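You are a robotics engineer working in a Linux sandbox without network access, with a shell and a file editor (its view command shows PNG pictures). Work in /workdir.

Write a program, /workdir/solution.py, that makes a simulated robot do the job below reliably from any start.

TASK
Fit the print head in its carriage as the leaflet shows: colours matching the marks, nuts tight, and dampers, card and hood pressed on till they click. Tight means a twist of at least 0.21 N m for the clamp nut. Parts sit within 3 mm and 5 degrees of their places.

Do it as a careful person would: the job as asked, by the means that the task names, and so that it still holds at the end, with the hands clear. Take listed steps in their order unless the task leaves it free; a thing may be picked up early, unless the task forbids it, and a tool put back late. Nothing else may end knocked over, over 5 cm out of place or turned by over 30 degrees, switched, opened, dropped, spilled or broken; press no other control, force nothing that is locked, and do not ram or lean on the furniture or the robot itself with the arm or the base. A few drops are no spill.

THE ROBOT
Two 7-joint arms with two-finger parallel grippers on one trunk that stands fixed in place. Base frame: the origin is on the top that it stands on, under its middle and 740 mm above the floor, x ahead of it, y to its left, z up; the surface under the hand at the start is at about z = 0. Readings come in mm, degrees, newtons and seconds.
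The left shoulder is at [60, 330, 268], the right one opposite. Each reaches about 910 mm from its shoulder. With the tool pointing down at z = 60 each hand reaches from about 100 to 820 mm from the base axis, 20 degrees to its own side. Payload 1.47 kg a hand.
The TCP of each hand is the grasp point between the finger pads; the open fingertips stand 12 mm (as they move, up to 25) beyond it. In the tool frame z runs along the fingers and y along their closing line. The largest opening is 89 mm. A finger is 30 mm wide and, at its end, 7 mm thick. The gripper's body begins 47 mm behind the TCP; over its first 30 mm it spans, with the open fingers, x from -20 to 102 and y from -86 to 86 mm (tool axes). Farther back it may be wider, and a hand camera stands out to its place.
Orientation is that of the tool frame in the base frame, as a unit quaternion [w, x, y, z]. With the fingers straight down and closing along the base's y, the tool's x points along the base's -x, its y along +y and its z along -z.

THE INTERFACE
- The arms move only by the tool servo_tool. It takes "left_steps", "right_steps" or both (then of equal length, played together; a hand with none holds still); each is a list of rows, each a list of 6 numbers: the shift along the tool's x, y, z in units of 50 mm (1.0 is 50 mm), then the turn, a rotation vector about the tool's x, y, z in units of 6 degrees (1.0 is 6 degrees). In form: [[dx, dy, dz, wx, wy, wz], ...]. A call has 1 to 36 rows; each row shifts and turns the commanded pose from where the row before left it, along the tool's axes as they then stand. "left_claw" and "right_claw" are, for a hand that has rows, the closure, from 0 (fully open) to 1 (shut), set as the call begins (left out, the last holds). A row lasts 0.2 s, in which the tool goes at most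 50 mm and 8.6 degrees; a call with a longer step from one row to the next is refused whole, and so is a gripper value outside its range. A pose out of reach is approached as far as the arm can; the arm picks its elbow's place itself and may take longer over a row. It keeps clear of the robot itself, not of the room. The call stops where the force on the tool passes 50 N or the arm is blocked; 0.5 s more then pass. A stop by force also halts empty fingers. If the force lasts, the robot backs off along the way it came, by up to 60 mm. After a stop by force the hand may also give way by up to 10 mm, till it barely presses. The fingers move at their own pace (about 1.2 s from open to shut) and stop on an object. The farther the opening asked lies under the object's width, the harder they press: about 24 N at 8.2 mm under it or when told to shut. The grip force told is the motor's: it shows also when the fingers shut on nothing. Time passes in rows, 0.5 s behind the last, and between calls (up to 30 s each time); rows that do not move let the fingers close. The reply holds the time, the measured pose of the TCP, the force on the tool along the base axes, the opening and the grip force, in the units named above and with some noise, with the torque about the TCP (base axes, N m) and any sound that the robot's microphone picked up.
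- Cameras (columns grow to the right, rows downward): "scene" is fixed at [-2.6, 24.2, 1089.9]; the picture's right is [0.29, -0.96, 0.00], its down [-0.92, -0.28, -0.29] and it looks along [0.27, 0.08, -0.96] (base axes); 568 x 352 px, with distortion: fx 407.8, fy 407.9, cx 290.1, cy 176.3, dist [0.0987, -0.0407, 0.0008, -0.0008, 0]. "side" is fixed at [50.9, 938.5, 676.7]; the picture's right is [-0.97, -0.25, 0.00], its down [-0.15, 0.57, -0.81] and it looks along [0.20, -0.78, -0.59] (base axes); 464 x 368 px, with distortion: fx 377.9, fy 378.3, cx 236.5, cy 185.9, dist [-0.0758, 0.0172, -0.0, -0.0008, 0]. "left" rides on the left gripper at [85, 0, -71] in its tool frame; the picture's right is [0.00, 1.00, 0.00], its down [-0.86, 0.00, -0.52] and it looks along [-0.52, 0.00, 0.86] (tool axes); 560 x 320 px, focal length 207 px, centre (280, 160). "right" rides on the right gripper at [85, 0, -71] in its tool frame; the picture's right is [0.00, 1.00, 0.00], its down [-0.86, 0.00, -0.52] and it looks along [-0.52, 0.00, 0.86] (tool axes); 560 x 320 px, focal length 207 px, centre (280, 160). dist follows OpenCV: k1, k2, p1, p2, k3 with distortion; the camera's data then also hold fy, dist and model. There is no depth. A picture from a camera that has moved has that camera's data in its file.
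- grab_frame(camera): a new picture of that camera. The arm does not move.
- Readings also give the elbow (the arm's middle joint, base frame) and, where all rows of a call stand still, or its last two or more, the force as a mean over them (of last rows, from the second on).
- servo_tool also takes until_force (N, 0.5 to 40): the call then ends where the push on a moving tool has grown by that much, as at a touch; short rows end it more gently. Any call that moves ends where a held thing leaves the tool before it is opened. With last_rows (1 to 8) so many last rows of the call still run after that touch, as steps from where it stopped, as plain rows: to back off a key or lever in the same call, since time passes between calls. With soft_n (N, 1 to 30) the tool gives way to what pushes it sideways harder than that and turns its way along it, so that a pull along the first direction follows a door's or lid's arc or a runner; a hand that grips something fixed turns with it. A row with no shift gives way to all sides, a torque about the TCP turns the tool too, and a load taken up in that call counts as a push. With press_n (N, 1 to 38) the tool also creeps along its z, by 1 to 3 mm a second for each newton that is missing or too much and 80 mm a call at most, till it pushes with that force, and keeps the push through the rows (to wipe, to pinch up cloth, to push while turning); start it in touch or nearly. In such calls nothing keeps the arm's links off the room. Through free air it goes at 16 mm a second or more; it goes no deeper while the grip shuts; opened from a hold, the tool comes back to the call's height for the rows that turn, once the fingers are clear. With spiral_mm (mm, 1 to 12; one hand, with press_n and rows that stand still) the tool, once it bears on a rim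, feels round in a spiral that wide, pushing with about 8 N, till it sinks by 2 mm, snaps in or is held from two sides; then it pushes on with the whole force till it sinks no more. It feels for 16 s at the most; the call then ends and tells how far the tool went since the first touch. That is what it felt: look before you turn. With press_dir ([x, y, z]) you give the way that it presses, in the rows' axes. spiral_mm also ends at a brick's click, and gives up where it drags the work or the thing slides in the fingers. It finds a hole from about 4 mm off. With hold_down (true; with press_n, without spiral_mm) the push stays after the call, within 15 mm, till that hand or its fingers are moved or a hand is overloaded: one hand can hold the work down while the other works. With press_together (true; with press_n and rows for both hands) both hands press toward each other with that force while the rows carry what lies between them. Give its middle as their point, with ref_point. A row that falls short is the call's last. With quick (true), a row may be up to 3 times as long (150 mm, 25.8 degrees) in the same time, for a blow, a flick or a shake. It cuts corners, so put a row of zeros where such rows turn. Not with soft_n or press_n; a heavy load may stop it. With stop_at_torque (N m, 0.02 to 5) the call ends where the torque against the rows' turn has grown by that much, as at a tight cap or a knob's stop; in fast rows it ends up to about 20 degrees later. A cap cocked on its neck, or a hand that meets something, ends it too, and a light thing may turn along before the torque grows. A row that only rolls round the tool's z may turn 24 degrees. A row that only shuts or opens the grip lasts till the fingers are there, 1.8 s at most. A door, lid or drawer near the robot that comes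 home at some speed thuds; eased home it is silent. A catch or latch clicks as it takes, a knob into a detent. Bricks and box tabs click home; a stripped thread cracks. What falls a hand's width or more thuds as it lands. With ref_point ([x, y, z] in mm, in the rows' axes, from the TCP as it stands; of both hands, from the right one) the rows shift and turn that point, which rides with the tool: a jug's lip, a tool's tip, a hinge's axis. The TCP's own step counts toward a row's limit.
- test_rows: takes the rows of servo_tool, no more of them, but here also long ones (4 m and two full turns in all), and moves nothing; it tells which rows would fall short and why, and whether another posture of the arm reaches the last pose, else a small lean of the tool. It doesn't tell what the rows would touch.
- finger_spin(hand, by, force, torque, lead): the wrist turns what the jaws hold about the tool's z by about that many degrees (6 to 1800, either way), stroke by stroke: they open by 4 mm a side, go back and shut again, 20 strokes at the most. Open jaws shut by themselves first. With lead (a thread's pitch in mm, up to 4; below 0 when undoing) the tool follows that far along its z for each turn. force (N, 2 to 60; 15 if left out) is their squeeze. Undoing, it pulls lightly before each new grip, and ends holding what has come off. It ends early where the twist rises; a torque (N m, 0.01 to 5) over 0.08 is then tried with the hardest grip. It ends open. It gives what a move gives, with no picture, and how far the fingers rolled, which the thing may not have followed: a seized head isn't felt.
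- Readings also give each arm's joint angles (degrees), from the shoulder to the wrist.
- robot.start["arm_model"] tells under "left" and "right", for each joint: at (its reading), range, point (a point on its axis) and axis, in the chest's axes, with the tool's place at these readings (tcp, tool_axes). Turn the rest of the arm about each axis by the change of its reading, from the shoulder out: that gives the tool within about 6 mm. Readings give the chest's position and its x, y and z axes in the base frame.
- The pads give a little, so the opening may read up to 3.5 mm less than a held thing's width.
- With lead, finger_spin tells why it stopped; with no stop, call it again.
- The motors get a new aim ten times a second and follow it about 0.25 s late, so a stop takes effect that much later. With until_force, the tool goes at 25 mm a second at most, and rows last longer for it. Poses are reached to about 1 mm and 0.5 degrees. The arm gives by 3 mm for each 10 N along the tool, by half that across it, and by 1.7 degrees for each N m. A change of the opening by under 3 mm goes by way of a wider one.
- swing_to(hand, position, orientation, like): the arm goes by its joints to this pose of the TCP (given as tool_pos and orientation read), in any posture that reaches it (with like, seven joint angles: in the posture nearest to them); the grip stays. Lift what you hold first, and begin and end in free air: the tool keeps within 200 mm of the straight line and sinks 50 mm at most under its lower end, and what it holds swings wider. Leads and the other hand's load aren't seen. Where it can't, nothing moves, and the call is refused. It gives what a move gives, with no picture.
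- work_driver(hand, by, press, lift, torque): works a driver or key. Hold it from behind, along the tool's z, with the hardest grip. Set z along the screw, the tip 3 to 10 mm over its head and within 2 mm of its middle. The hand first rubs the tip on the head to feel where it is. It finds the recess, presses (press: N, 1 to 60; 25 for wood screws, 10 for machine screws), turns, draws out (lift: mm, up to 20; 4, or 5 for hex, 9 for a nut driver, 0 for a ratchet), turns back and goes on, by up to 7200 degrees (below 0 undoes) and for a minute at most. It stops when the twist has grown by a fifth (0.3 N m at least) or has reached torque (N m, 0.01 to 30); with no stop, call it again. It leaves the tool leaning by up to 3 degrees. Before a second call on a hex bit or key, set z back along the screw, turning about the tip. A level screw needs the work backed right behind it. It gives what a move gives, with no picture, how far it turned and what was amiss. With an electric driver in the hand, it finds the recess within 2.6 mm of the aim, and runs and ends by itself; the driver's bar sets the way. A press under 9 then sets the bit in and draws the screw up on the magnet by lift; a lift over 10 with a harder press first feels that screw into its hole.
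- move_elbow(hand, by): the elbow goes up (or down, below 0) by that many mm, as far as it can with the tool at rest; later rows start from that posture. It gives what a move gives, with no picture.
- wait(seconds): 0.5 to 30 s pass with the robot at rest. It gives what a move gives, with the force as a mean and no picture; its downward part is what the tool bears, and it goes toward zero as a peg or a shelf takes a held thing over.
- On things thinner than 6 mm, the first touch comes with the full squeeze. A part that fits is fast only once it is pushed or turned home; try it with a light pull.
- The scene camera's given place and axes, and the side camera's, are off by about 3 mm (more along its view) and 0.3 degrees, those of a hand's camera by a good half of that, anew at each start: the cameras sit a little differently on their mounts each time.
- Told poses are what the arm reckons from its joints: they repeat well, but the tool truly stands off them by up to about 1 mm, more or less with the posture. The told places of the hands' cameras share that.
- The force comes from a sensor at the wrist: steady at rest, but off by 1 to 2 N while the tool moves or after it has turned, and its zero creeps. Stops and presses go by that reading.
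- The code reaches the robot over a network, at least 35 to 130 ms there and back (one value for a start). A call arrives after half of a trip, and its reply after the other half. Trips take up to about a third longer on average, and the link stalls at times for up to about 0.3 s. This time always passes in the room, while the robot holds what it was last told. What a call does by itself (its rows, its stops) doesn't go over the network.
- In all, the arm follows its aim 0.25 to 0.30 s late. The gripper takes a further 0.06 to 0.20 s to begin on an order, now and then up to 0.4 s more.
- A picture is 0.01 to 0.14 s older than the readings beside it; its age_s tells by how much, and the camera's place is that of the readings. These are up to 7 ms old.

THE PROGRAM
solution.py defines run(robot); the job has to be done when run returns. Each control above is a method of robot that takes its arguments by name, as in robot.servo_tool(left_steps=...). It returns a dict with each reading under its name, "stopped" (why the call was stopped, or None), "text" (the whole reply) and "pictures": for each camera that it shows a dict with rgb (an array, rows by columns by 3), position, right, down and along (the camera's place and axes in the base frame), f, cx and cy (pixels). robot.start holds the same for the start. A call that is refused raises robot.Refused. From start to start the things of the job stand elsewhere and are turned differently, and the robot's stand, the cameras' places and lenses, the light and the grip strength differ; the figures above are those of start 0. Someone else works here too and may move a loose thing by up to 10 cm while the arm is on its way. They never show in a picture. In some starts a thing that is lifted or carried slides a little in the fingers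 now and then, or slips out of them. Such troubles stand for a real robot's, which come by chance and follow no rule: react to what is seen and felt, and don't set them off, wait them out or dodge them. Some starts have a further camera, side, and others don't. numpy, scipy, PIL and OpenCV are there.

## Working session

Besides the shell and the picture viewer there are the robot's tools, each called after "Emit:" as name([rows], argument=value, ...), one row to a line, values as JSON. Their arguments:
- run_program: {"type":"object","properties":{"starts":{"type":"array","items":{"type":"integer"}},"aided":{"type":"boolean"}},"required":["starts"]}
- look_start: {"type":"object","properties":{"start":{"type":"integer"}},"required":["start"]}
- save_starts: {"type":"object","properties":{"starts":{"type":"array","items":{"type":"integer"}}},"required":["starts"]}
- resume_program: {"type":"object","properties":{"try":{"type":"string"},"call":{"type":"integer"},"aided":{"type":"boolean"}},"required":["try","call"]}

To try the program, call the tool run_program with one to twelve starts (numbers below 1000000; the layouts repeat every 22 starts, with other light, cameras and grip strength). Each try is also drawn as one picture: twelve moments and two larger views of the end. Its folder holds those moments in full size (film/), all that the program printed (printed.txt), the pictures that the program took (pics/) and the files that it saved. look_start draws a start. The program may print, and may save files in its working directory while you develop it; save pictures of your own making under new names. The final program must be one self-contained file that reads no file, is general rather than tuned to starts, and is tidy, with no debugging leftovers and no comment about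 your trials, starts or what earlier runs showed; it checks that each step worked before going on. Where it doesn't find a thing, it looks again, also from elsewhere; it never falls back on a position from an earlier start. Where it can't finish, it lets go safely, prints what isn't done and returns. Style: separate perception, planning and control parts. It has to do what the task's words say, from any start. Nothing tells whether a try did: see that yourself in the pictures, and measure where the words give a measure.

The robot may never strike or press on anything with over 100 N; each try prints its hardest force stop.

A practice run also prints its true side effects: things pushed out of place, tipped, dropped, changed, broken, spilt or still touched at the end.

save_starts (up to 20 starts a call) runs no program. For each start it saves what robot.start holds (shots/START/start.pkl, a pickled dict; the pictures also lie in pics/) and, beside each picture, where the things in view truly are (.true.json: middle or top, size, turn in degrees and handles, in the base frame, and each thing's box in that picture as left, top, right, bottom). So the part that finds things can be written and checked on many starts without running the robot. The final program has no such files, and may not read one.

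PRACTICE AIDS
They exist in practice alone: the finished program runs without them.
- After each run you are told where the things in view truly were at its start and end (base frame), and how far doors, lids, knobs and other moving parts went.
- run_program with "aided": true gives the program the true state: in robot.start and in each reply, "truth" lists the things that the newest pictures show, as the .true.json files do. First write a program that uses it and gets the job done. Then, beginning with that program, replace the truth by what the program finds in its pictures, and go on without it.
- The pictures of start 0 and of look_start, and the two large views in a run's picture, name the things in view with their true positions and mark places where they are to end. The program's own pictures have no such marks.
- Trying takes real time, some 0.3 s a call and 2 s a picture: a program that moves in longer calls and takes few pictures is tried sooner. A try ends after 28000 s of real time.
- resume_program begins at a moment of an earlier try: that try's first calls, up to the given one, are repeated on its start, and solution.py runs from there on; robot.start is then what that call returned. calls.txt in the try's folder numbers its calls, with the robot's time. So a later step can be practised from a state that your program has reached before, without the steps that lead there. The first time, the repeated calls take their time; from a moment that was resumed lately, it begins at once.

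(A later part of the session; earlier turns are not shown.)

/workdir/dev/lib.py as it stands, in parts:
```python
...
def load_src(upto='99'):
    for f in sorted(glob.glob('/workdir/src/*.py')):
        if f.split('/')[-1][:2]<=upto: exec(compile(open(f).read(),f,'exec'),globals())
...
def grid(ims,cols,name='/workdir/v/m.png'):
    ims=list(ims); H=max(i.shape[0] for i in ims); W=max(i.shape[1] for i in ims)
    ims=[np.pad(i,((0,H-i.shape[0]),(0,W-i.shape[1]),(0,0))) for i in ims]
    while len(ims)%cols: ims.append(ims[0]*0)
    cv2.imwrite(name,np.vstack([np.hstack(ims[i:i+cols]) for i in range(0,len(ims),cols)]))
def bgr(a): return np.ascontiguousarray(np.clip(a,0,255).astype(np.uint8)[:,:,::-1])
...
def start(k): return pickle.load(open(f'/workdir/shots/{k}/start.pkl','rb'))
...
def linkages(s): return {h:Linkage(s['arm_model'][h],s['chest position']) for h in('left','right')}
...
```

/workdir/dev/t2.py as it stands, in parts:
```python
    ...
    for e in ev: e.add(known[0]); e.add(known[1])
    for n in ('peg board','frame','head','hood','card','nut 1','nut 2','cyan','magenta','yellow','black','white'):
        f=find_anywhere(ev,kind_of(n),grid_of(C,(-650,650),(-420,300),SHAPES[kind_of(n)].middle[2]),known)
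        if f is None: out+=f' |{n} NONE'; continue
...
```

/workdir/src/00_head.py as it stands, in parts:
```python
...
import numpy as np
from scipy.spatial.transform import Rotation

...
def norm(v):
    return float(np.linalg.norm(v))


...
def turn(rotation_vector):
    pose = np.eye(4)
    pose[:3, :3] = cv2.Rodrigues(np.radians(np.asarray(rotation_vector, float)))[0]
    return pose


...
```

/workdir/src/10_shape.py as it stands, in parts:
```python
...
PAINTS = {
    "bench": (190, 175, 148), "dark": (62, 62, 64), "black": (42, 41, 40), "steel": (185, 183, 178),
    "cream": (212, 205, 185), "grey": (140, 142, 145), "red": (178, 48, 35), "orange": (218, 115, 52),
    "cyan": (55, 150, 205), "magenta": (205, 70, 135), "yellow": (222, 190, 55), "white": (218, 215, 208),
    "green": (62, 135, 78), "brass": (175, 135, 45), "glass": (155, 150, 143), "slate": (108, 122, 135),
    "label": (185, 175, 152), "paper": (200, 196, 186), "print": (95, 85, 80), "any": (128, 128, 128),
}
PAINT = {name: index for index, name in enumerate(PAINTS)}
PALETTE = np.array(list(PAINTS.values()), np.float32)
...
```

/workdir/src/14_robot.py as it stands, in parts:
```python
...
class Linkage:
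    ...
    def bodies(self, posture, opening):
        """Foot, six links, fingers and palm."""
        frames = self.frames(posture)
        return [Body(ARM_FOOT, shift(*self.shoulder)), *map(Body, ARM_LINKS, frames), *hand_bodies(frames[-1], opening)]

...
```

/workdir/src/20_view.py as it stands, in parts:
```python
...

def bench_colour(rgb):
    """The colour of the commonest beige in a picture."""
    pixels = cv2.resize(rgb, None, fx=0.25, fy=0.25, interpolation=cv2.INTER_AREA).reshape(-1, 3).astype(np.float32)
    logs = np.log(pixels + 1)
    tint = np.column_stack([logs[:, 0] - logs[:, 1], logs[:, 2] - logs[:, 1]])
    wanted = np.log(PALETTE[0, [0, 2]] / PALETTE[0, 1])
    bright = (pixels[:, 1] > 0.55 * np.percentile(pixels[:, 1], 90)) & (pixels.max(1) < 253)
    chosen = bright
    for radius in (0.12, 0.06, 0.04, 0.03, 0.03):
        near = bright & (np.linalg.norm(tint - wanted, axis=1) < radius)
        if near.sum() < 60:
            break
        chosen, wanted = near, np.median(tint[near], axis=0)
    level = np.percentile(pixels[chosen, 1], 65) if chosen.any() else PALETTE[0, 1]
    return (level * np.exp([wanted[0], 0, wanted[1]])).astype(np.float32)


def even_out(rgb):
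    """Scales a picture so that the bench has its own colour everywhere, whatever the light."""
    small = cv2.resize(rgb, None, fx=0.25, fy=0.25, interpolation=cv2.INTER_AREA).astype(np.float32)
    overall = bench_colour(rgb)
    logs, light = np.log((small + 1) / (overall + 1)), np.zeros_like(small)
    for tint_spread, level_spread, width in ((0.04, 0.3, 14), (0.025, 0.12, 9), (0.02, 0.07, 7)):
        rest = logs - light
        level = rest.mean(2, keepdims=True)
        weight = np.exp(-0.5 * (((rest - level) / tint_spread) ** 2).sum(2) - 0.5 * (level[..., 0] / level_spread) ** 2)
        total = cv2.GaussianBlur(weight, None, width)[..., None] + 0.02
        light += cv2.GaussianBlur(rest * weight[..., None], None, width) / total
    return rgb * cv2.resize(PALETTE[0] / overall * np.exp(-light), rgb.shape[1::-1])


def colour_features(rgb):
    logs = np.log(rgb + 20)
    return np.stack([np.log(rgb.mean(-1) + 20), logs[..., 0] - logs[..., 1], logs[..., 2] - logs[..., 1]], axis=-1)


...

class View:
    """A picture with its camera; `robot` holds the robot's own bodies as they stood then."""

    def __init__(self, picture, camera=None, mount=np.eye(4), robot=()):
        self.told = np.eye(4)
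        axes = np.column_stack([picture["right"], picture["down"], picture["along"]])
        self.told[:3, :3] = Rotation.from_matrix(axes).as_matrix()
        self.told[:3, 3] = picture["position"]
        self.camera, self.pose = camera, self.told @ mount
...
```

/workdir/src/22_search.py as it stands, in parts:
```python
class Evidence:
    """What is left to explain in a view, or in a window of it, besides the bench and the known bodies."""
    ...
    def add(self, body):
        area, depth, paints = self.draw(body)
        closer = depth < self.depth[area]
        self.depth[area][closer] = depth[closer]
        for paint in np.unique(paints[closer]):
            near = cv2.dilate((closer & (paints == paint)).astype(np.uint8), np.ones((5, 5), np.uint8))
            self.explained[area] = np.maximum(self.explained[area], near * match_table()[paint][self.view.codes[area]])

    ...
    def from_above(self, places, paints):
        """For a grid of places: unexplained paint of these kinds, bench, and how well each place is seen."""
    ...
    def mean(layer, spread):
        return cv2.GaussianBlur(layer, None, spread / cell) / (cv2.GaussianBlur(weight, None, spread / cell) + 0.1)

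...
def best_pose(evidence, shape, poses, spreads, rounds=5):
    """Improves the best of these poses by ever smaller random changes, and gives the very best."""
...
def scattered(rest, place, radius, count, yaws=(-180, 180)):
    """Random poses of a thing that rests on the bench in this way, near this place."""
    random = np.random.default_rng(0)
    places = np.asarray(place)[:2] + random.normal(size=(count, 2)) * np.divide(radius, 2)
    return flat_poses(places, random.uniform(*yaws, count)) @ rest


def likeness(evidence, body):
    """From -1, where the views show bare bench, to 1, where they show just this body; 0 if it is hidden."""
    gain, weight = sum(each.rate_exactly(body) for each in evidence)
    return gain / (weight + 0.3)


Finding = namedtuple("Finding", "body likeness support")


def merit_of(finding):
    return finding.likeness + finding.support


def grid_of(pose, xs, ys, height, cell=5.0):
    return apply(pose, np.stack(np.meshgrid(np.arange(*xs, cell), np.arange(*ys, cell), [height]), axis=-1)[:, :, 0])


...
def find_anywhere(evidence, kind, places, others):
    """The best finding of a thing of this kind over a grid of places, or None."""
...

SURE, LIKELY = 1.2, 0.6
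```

View /workdir/v/m.png

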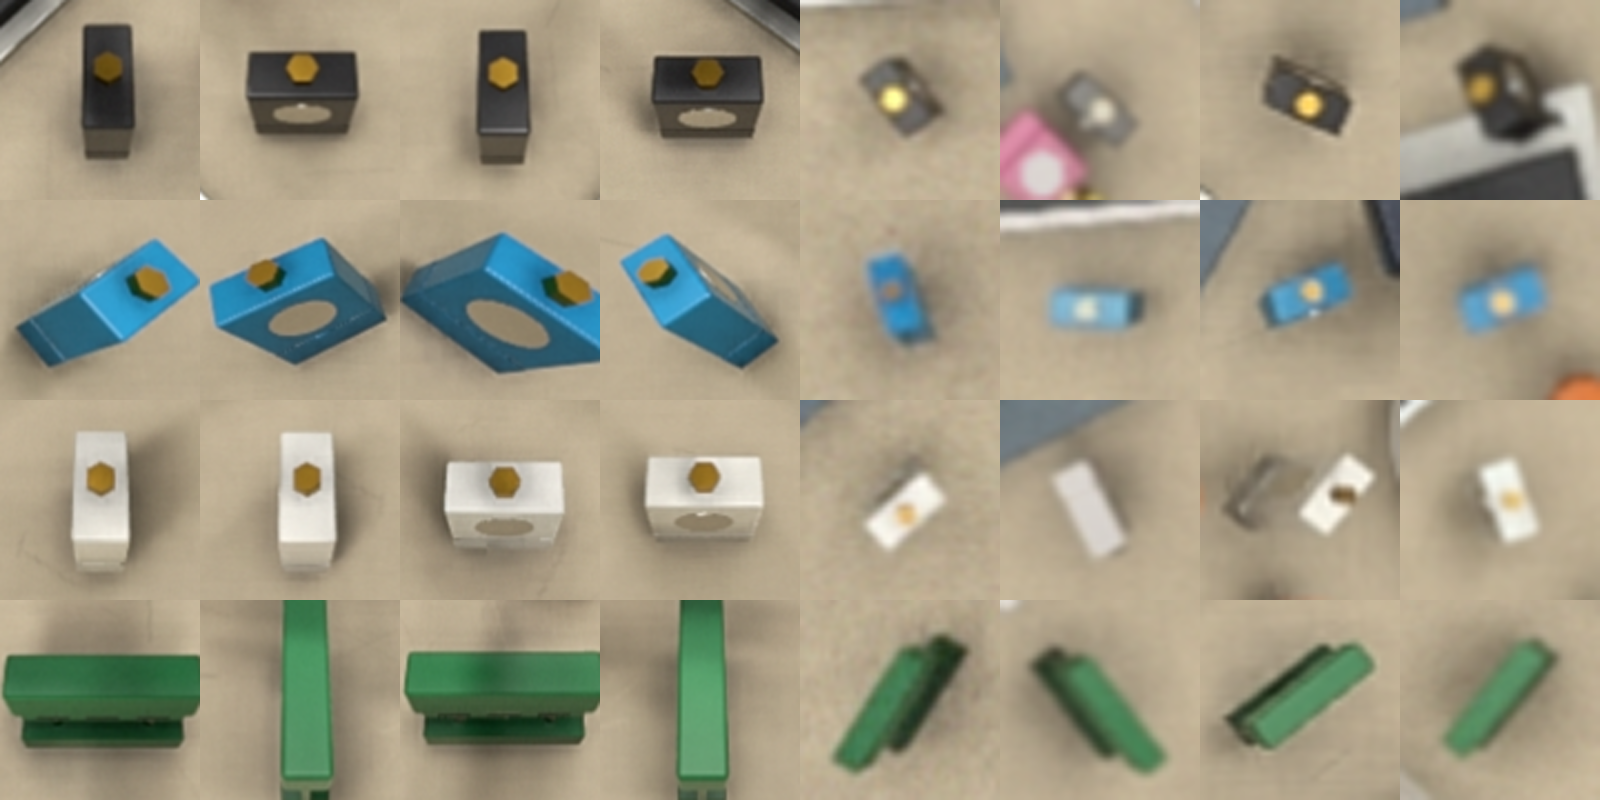

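```bash
cd /workdir && python3 - <<'E'
p='/workdir/src/20_view.py'; s=open(p).read()
a=s.index('def colour_features'); b=s.index('class View:')
s=s[:a]+'''def looks_of(name):
    """The colours that a paint takes in light and shade, and with a sheen on it."""
    darkest, brightest, sheen, warmth = LIGHTING.get(name, (0.4, 1.2, 60, 1.4))
    shade, sheen, warmth, tint = (axis.reshape(-1, 1) for axis in np.meshgrid(
        np.linspace(darkest, brightest, 60), np.linspace(-sheen / 3, sheen, 12), np.linspace(0, warmth, 4), (0, 0.5, 1)))
    lit = PALETTE[PAINT[name]] * shade * np.minimum(shade, 1) ** (warmth * [-0.11, 0, 0.19])
    colours = np.maximum(lit + sheen * (PALETTE[0] / PALETTE[0].mean()) ** tint, 0)
    return colours * 255 / np.maximum(colours.max(1, keepdims=True), 255)


@functools.lru_cache(maxsize=None)
def match_table():
    """How well each colour, in steps of 3, matches each paint, from 0 to 1."""
    colours = np.indices((86, 86, 86)).reshape(3, -1).T * 3 + 1
    level = colours.mean(1)
    table = np.ones((len(PAINTS), len(colours)), np.float16)
    for name in PAINTS.keys() - {"any", "print"}:
        unlike = np.ones((86, 86, 86), bool)
        unlike[tuple((looks_of(name).T / 3).astype(int))] = False
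        spread = 2.5 + 0.016 * level + 0.06 * max(np.ptp(PAINTS[name]) - 40, 0)
        table[PAINT[name]] = np.exp(-0.5 * (3 * distance_transform_edt(unlike).ravel() / spread) ** 2)
    table[PAINT["bench"]] *= np.interp(level / PALETTE[0].mean(), (0.5, 0.7, 0.9), (0.1, 0.5, 1))
    table[PAINT["print"]] = np.interp(level, (120, 160), (1, 0))
    return table


'''+s[b:]
open(p,'w').write(s)
p='/workdir/src/10_shape.py'; s=open(p).read()
s=s.replace('"label": (185, 175, 152)','"label": (208, 203, 192)').replace('"black": (42, 41, 40)','"black": (50, 49, 48)')
s=s.replace('''PAINT = {name''','''# Darkest and brightest shade, sheen, and warmth of the shade, for the paints that have little colour.
LIGHTING = {
    "bench": (0.5, 1.08, 0, 0.2), "dark": (0.4, 1.1, 45, 1), "black": (0.4, 1, 70, 1), "steel": (0.55, 1.4, 10, 1),
    "cream": (0.8, 1.25, 10, 1), "grey": (0.55, 1.15, 20, 1.3), "white": (0.65, 1.2, 10, 1.1),
    "glass": (0.7, 1.2, 15, 1), "label": (0.6, 1.2, 10, 1.6), "paper": (0.75, 1.25, 10, 1), "slate": (0.6, 1.2, 25, 0.6),
}
PAINT = {name''')
open(p,'w').write(s)
p='/workdir/src/00_head.py'; s=open(p).read()
s=s.replace('from scipy.spatial','from scipy.ndimage import distance_transform_edt\nfrom scipy.spatial'); open(p,'w').write(s)
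p='/workdir/src/22_search.py'; s=open(p).read()
s=s.replace('return finding.likeness + finding.support','return math.sqrt(max(finding.likeness, 0) * finding.support)').replace('SURE, LIKELY = 1.2, 0.6','SURE, LIKELY = 0.52, 0.36'); open(p,'w').write(s)
E
export OMP_NUM_THREADS=1 OPENBLAS_NUM_THREADS=1; python3 dev/t2.py 0 1 2 4 6 7 > /tmp/a & python3 dev/t2.py 8 11 13 15 16 17 >/tmp/b; wait; cat /tmp/a /tmp/b
```

```text
0 C 0.84 0.46 |pe 86 87 |fr 85 60 |he 70 64 |ho 47 42 !!6,-2,0 |ca 52 57 |nu 90 74 |nu 90 78 |cy 56 65 |ma 51 54 |ye 73 52 |bl 79 28 !!785,36,90 |wh 64 28 !!1200,24,90 10
1 C 0.73 0.65 |pe 80 69 |fr 83 63 |he 68 51 |ho 58 62 |ca 53 59 |nu 89 68 |nu 88 72 |cy 56 44 |ma 52 61 |ye 79 51 |bl 54 22 !!762,-56,90 |wh 31 60 9
2 C 0.80 0.79 |pe 79 59 |fr 80 56 |he 65 41 |ho 47 9 !!789,3,0 |ca 51 60 |nu 73 45 |nu 81 51 |cy 42 53 |ma 38 41 |ye 53 40 !!6,3,90 |bl 77 11 !!923,19,0 |wh 27 38 10
4 C 0.82 0.50 |pe 90 74 |fr 66 43 |he 65 50 |ho 53 60 |ca 56 60 |nu 89 78 |nu 85 66 |cy 62 66 |ma 39 43 |ye 76 64 |bl 75 23 !!890,-74,0 |wh 83 16 !!829,-85,90 7
6 C 0.81 0.75 |pe 87 88 |fr 81 53 |he 63 46 |ho 37 47 |ca 66 66 |nu 85 64 |nu 92 63 |cy 48 44 |ma 50 47 |ye 61 43 |bl 72 18 !!1027,-68,90 |wh 84 11 !!804,65,0 10
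7 C 0.89 0.73 |pe 92 75 |fr 83 57 |he 52 35 |ho 58 72 |ca 55 57 |nu 82 56 |nu 76 64 |cy 63 61 |ma 61 65 |ye 79 63 |bl 68 25 !!715,13,90 |wh 89 19 !!823,11,90 8
8 C 0.82 0.53 |pe 88 59 |fr 84 74 |he 61 44 |ho 50 78 |ca 60 74 |nu 86 71 |nu 80 49 |cy 42 42 |ma 58 60 |ye 80 55 |bl 58 15 !!459,-85,90 |wh 82 9 !!801,-64,0 10
11 C 0.84 0.52 |pe 84 85 |fr 83 69 |he 63 57 |ho 44 9 !!695,-60,90 |ca 29 66 |nu 88 84 |nu 79 63 |cy 46 37 |ma 55 61 |ye 66 57 |bl 55 17 !!944,1,90 |wh 47 21 !!940,23,0 10
13 C 0.84 0.63 |pe 82 81 |fr 82 69 |he 54 56 |ho 68 4 !!663,-3,0 |ca 51 62 |nu 89 70 |nu 83 66 |cy 56 56 |ma 43 61 |ye 56 46 |bl 65 12 !!642,-74,90 |wh 59 24 !!630,85,90 9
15 C 0.84 0.69 |pe 89 80 |fr 87 77 |he 67 50 |ho 57 73 |ca 64 59 |nu 92 88 |nu 91 85 |cy 53 72 |ma 57 79 |ye 71 67 |bl 58 33 !!861,30,90 |wh 89 15 !!1129,-11,90 7
16 C 0.80 0.39 |pe 87 80 |fr 64 46 |he 69 39 |ho 51 68 |ca 54 59 |nu 91 67 |nu 91 58 |cy 51 49 |ma 53 56 |ye 71 44 |bl 49 39 !!6,-0,-18 |wh 32 49 9
17 C 0.83 0.67 |pe 85 78 |fr 77 59 |he 65 44 |ho 69 9 !!834,-75,0 |ca 57 48 |nu 87 70 |nu 88 75 |cy 48 59 |ma 33 24 !!11,11,0 |ye 68 45 !!2,11,0 |bl 34 49 |wh 37 15 !!189,-13,90 8
```

```bash
cd /workdir && python3 - <<'E'
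exec(open('/workdir/dev/lib.py').read()); load_src('22')
ims=[]
for k in (0,1,2,6,11,13):
    s=start(k); K=linkages(s)
    L=[dict(cam=c,pic=p,read=s) for c,p in s['pictures'].items()]+pickle.load(open(f'runs/006_start{k}/log.pkl','rb'))
    ev=[Evidence(View(e['pic'],e['cam'],robot=[b for h in K for b in K[h].bodies(np.array(e['read'][h+'_joint angles']),88)]+list(POLE)),[]) for e in L if e['cam']!='side']
    f=find_anywhere(ev[:3],'carriage',grid_of(np.eye(4),(-150,850),(-750,750),16),[]); C=f.body.pose
    for E in (ev[:3],ev):
        p,b,w=sum(e.from_above(grid_of(C,(-900,900),(-650,650),0),[PAINT['black']]) for e in E)
        ims.append(bgr(255*np.dstack([p/(w+.01),b/(w+.01),w==0]))[::-1])
grid(ims,4)
E
```

```text
(no output)
```

View /workdir/v/m.png

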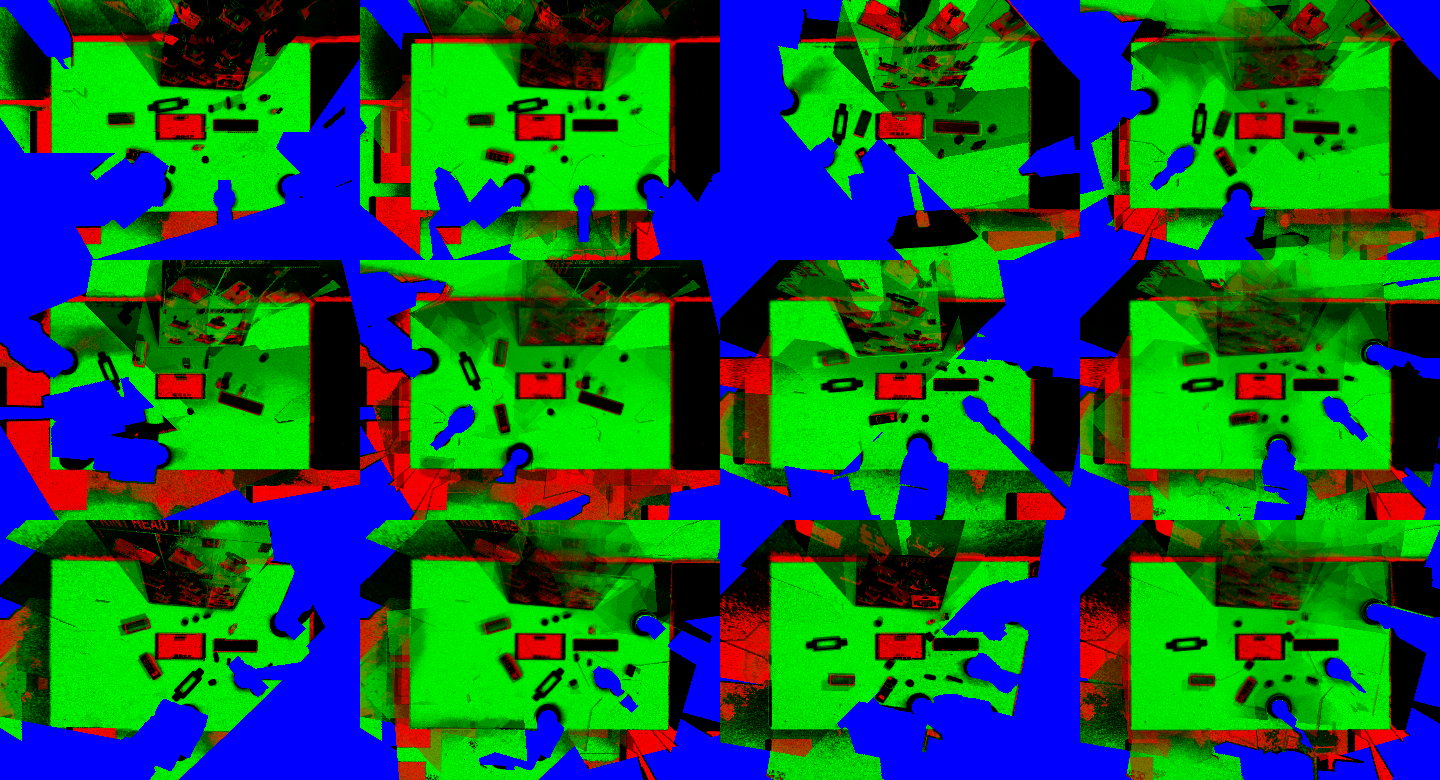

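```bash
cd /workdir && python3 - <<'E'
p='/workdir/src/20_view.py'; s=open(p).read()
a=s.index('def bench_colour'); b=s.index('def even_out')
s=s[:a]+'''def bench_colour(rgb):
    """The colour of the bench: of the wide pale areas in a picture, it is the warmest."""
    pixels = rgb.reshape(-1, 3)
    pixels = pixels[(pixels[:, 1] >= 0.45 * np.percentile(pixels[:, 1], 90))]
    tints = np.log((pixels[:, ::2] + 1) / (pixels[:, 1:2] + 1))
    reds, blues = np.arange(-0.1, 0.3, 0.01), np.arange(-0.45, 0.1, 0.01)
    counts = cv2.GaussianBlur(np.histogram2d(*tints.T, bins=(reds, blues))[0], None, 1.2)
    peaks = (counts == cv2.dilate(counts, np.ones((3, 3)))) & (counts > 0.05 * counts.max())
    red, blue = np.unravel_index((peaks * counts * np.exp((reds[1:, None] - blues[1:]) / 0.07)).argmax(), counts.shape)
    distances = np.linalg.norm(tints - [reds[red] + 0.005, blues[blue] + 0.005], axis=1)
    chosen = distances < distances.min() + 0.03
    red, blue = np.median(tints[chosen], axis=0)
    return np.float32(np.percentile(pixels[chosen, 1], 65) * np.exp([red, 0, blue]))


'''+s[b:]
s=s.replace('overall = bench_colour(rgb)','overall = bench_colour(small)')
open(p,'w').write(s)
p='/workdir/src/22_search.py'; s=open(p).read()
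s=s.replace('''SURE, LIKELY = 0.52, 0.36
''','''def find_leaflet(evidence, carriage):
    """The leaflet stands behind the carriage and faces it."""
    shape = SHAPES["leaflet"]
    guesses = carriage @ scattered(turn(X * LEAFLET_LEAN), (0, 220), (300, 100), 5000, (-20, 20))
    body = Body(shape, best_pose(evidence, shape, guesses, (14, 14, 0, 0, 0, 4), rounds=7))
    return Body(LEAFLET_STAND, body.pose), likeness(evidence, body)


def find_bench(evidence, carriage):
    """How far the bench reaches along the carriage's x and y: to where its colour ends all along a line."""
    span, cell = (-1000, 1000), 10
    _, bench, weight = sum(each.from_above(grid_of(carriage, span, span, 0, cell), [0]) for each in evidence)
    share, seen, ticks, limits = bench / (weight + 1e-6), weight > 0, np.arange(*span, cell), []
    for axis, side in itertools.product((1, 0), (-1, 1)):
        lines, known = (np.moveaxis(layer, axis, 0)[::side, np.abs(ticks) < 400] for layer in (share, seen))
        known = known[:-3] & known[3:]
        drop = ((lines[:-3] - lines[3:]) * known).sum(1) / (known.sum(1) + 10) * (side * ticks[::side][:-3] > 280)
        limits.append(ticks[::side][drop.argmax()] if drop.max() > 0.2 else side * 800)
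    return limits[:2], limits[2:]
''').replace('''Finding = namedtuple("Finding", "body likeness support")
''','''Finding = namedtuple("Finding", "body likeness support")
SURE, LIKELY = 0.5, 0.3
''').replace('return math.sqrt(max(finding.likeness, 0) * finding.support)','return np.clip(finding.likeness, 0, 0.6) ** (1 / 3) * finding.support ** (2 / 3)'); open(p,'w').write(s)
p='/workdir/dev/t2.py'; s=open(p).read()
s=s.replace("    for n in ('peg","    xs,ys=find_bench(ev,C); out+=str(np.r_[xs,ys])\n    for n in ('peg").replace("(-650,650),(-420,300)","np.add(xs,(30,-30)),np.add(ys,(30,-30))"); open(p,'w').write(s)
E
export OMP_NUM_THREADS=1 OPENBLAS_NUM_THREADS=1; python3 dev/t2.py 0 1 2 4 6 7 > /tmp/a & python3 dev/t2.py 8 11 13 15 16 17 >/tmp/b; wait; cat /tmp/a /tmp/b
```

```text
0 C 0.84 0.46[-630  630 -390  410] |pe 86 87 |fr 85 60 |he 70 64 |ho 47 42 !!6,-2,0 |ca 52 57 |nu 90 74 |nu 90 78 |cy 57 65 |ma 51 54 |ye 73 52 |bl 49 82 |wh 23 52 10
1 C 0.84 0.64[-640  630 -380  420] |pe 84 67 |fr 83 63 |he 68 51 |ho 58 62 |ca 53 59 |nu 86 69 |nu 88 75 |cy 56 44 |ma 57 60 |ye 78 52 |bl 41 59 |wh 39 60 7
2 C 0.87 0.79[-630  630 -380  430] |pe 82 61 |fr 80 56 |he 65 41 |ho 62 45 |ca 50 59 |nu 82 51 |nu 73 45 |cy 44 53 |ma 39 41 |ye 53 41 !!6,3,90 |bl 35 50 |wh 50 31 !!555,0,-0 12
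4 C 0.82 0.50[-630  630 -380  420] |pe 90 74 |fr 66 43 |he 65 49 |ho 53 60 |ca 56 60 |nu 89 78 |nu 85 66 |cy 62 66 |ma 39 43 |ye 76 64 |bl 55 70 |wh 38 67 7
6 C 0.88 0.75[-630  630 -380  420] |pe 86 88 |fr 81 52 |he 66 46 |ho 49 47 |ca 66 66 |nu 84 64 |nu 90 64 |cy 49 44 |ma 50 48 |ye 60 42 |bl 31 62 |wh 39 63 9
7 C 0.89 0.73[-630  630 -380  430] |pe 92 75 |fr 83 57 |he 54 33 |ho 58 72 |ca 55 57 |nu 82 56 |nu 76 64 |cy 63 61 |ma 61 65 |ye 79 63 |bl 43 58 |wh 31 52 !!293,-24,90 8
8 C 0.82 0.53[-630  640 -380  420] |pe 83 57 |fr 84 74 |he 61 44 |ho 50 78 |ca 59 74 |nu 86 72 |nu 81 50 |cy 42 42 |ma 58 60 |ye 80 55 |bl 47 72 |wh 16 44 10
11 C 0.82 0.46[-630  630 -380  420] |pe 84 85 |fr 84 69 |he 63 57 |ho 49 79 |ca 32 54 |nu 89 83 |nu 79 63 |cy 43 36 |ma 56 62 |ye 68 56 |bl 39 59 |wh 22 55 8
13 C 0.84 0.63[-640  630 -390  420] |pe 83 81 |fr 82 68 |he 62 56 |ho 46 52 |ca 49 62 |nu 89 72 |nu 79 65 |cy 53 55 |ma 53 61 |ye 56 46 |bl 43 78 |wh 30 65 8
15 C 0.84 0.70[-630  630 -390  420] |pe 89 80 |fr 87 77 |he 67 50 |ho 57 72 |ca 64 59 |nu 92 85 |nu 90 84 |cy 53 72 |ma 57 79 |ye 71 68 |bl 46 77 |wh 30 55 !!1,12,0 7
16 C 0.80 0.39[-630  630 -380  420] |pe 87 80 |fr 64 46 |he 69 39 |ho 51 68 |ca 54 59 |nu 91 67 |nu 91 58 |cy 51 49 |ma 53 56 |ye 71 44 |bl 49 39 !!6,-1,-18 |wh 32 48 10
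17 C 0.88 0.67[-630  640 -390  410] |pe 85 78 |fr 76 59 |he 65 45 |ho 45 62 |ca 57 48 |nu 86 69 |nu 88 75 |cy 50 59 |ma 32 26 !!10,0,0 |ye 68 45 !!2,10,0 |bl 34 49 |wh 22 66 10
```

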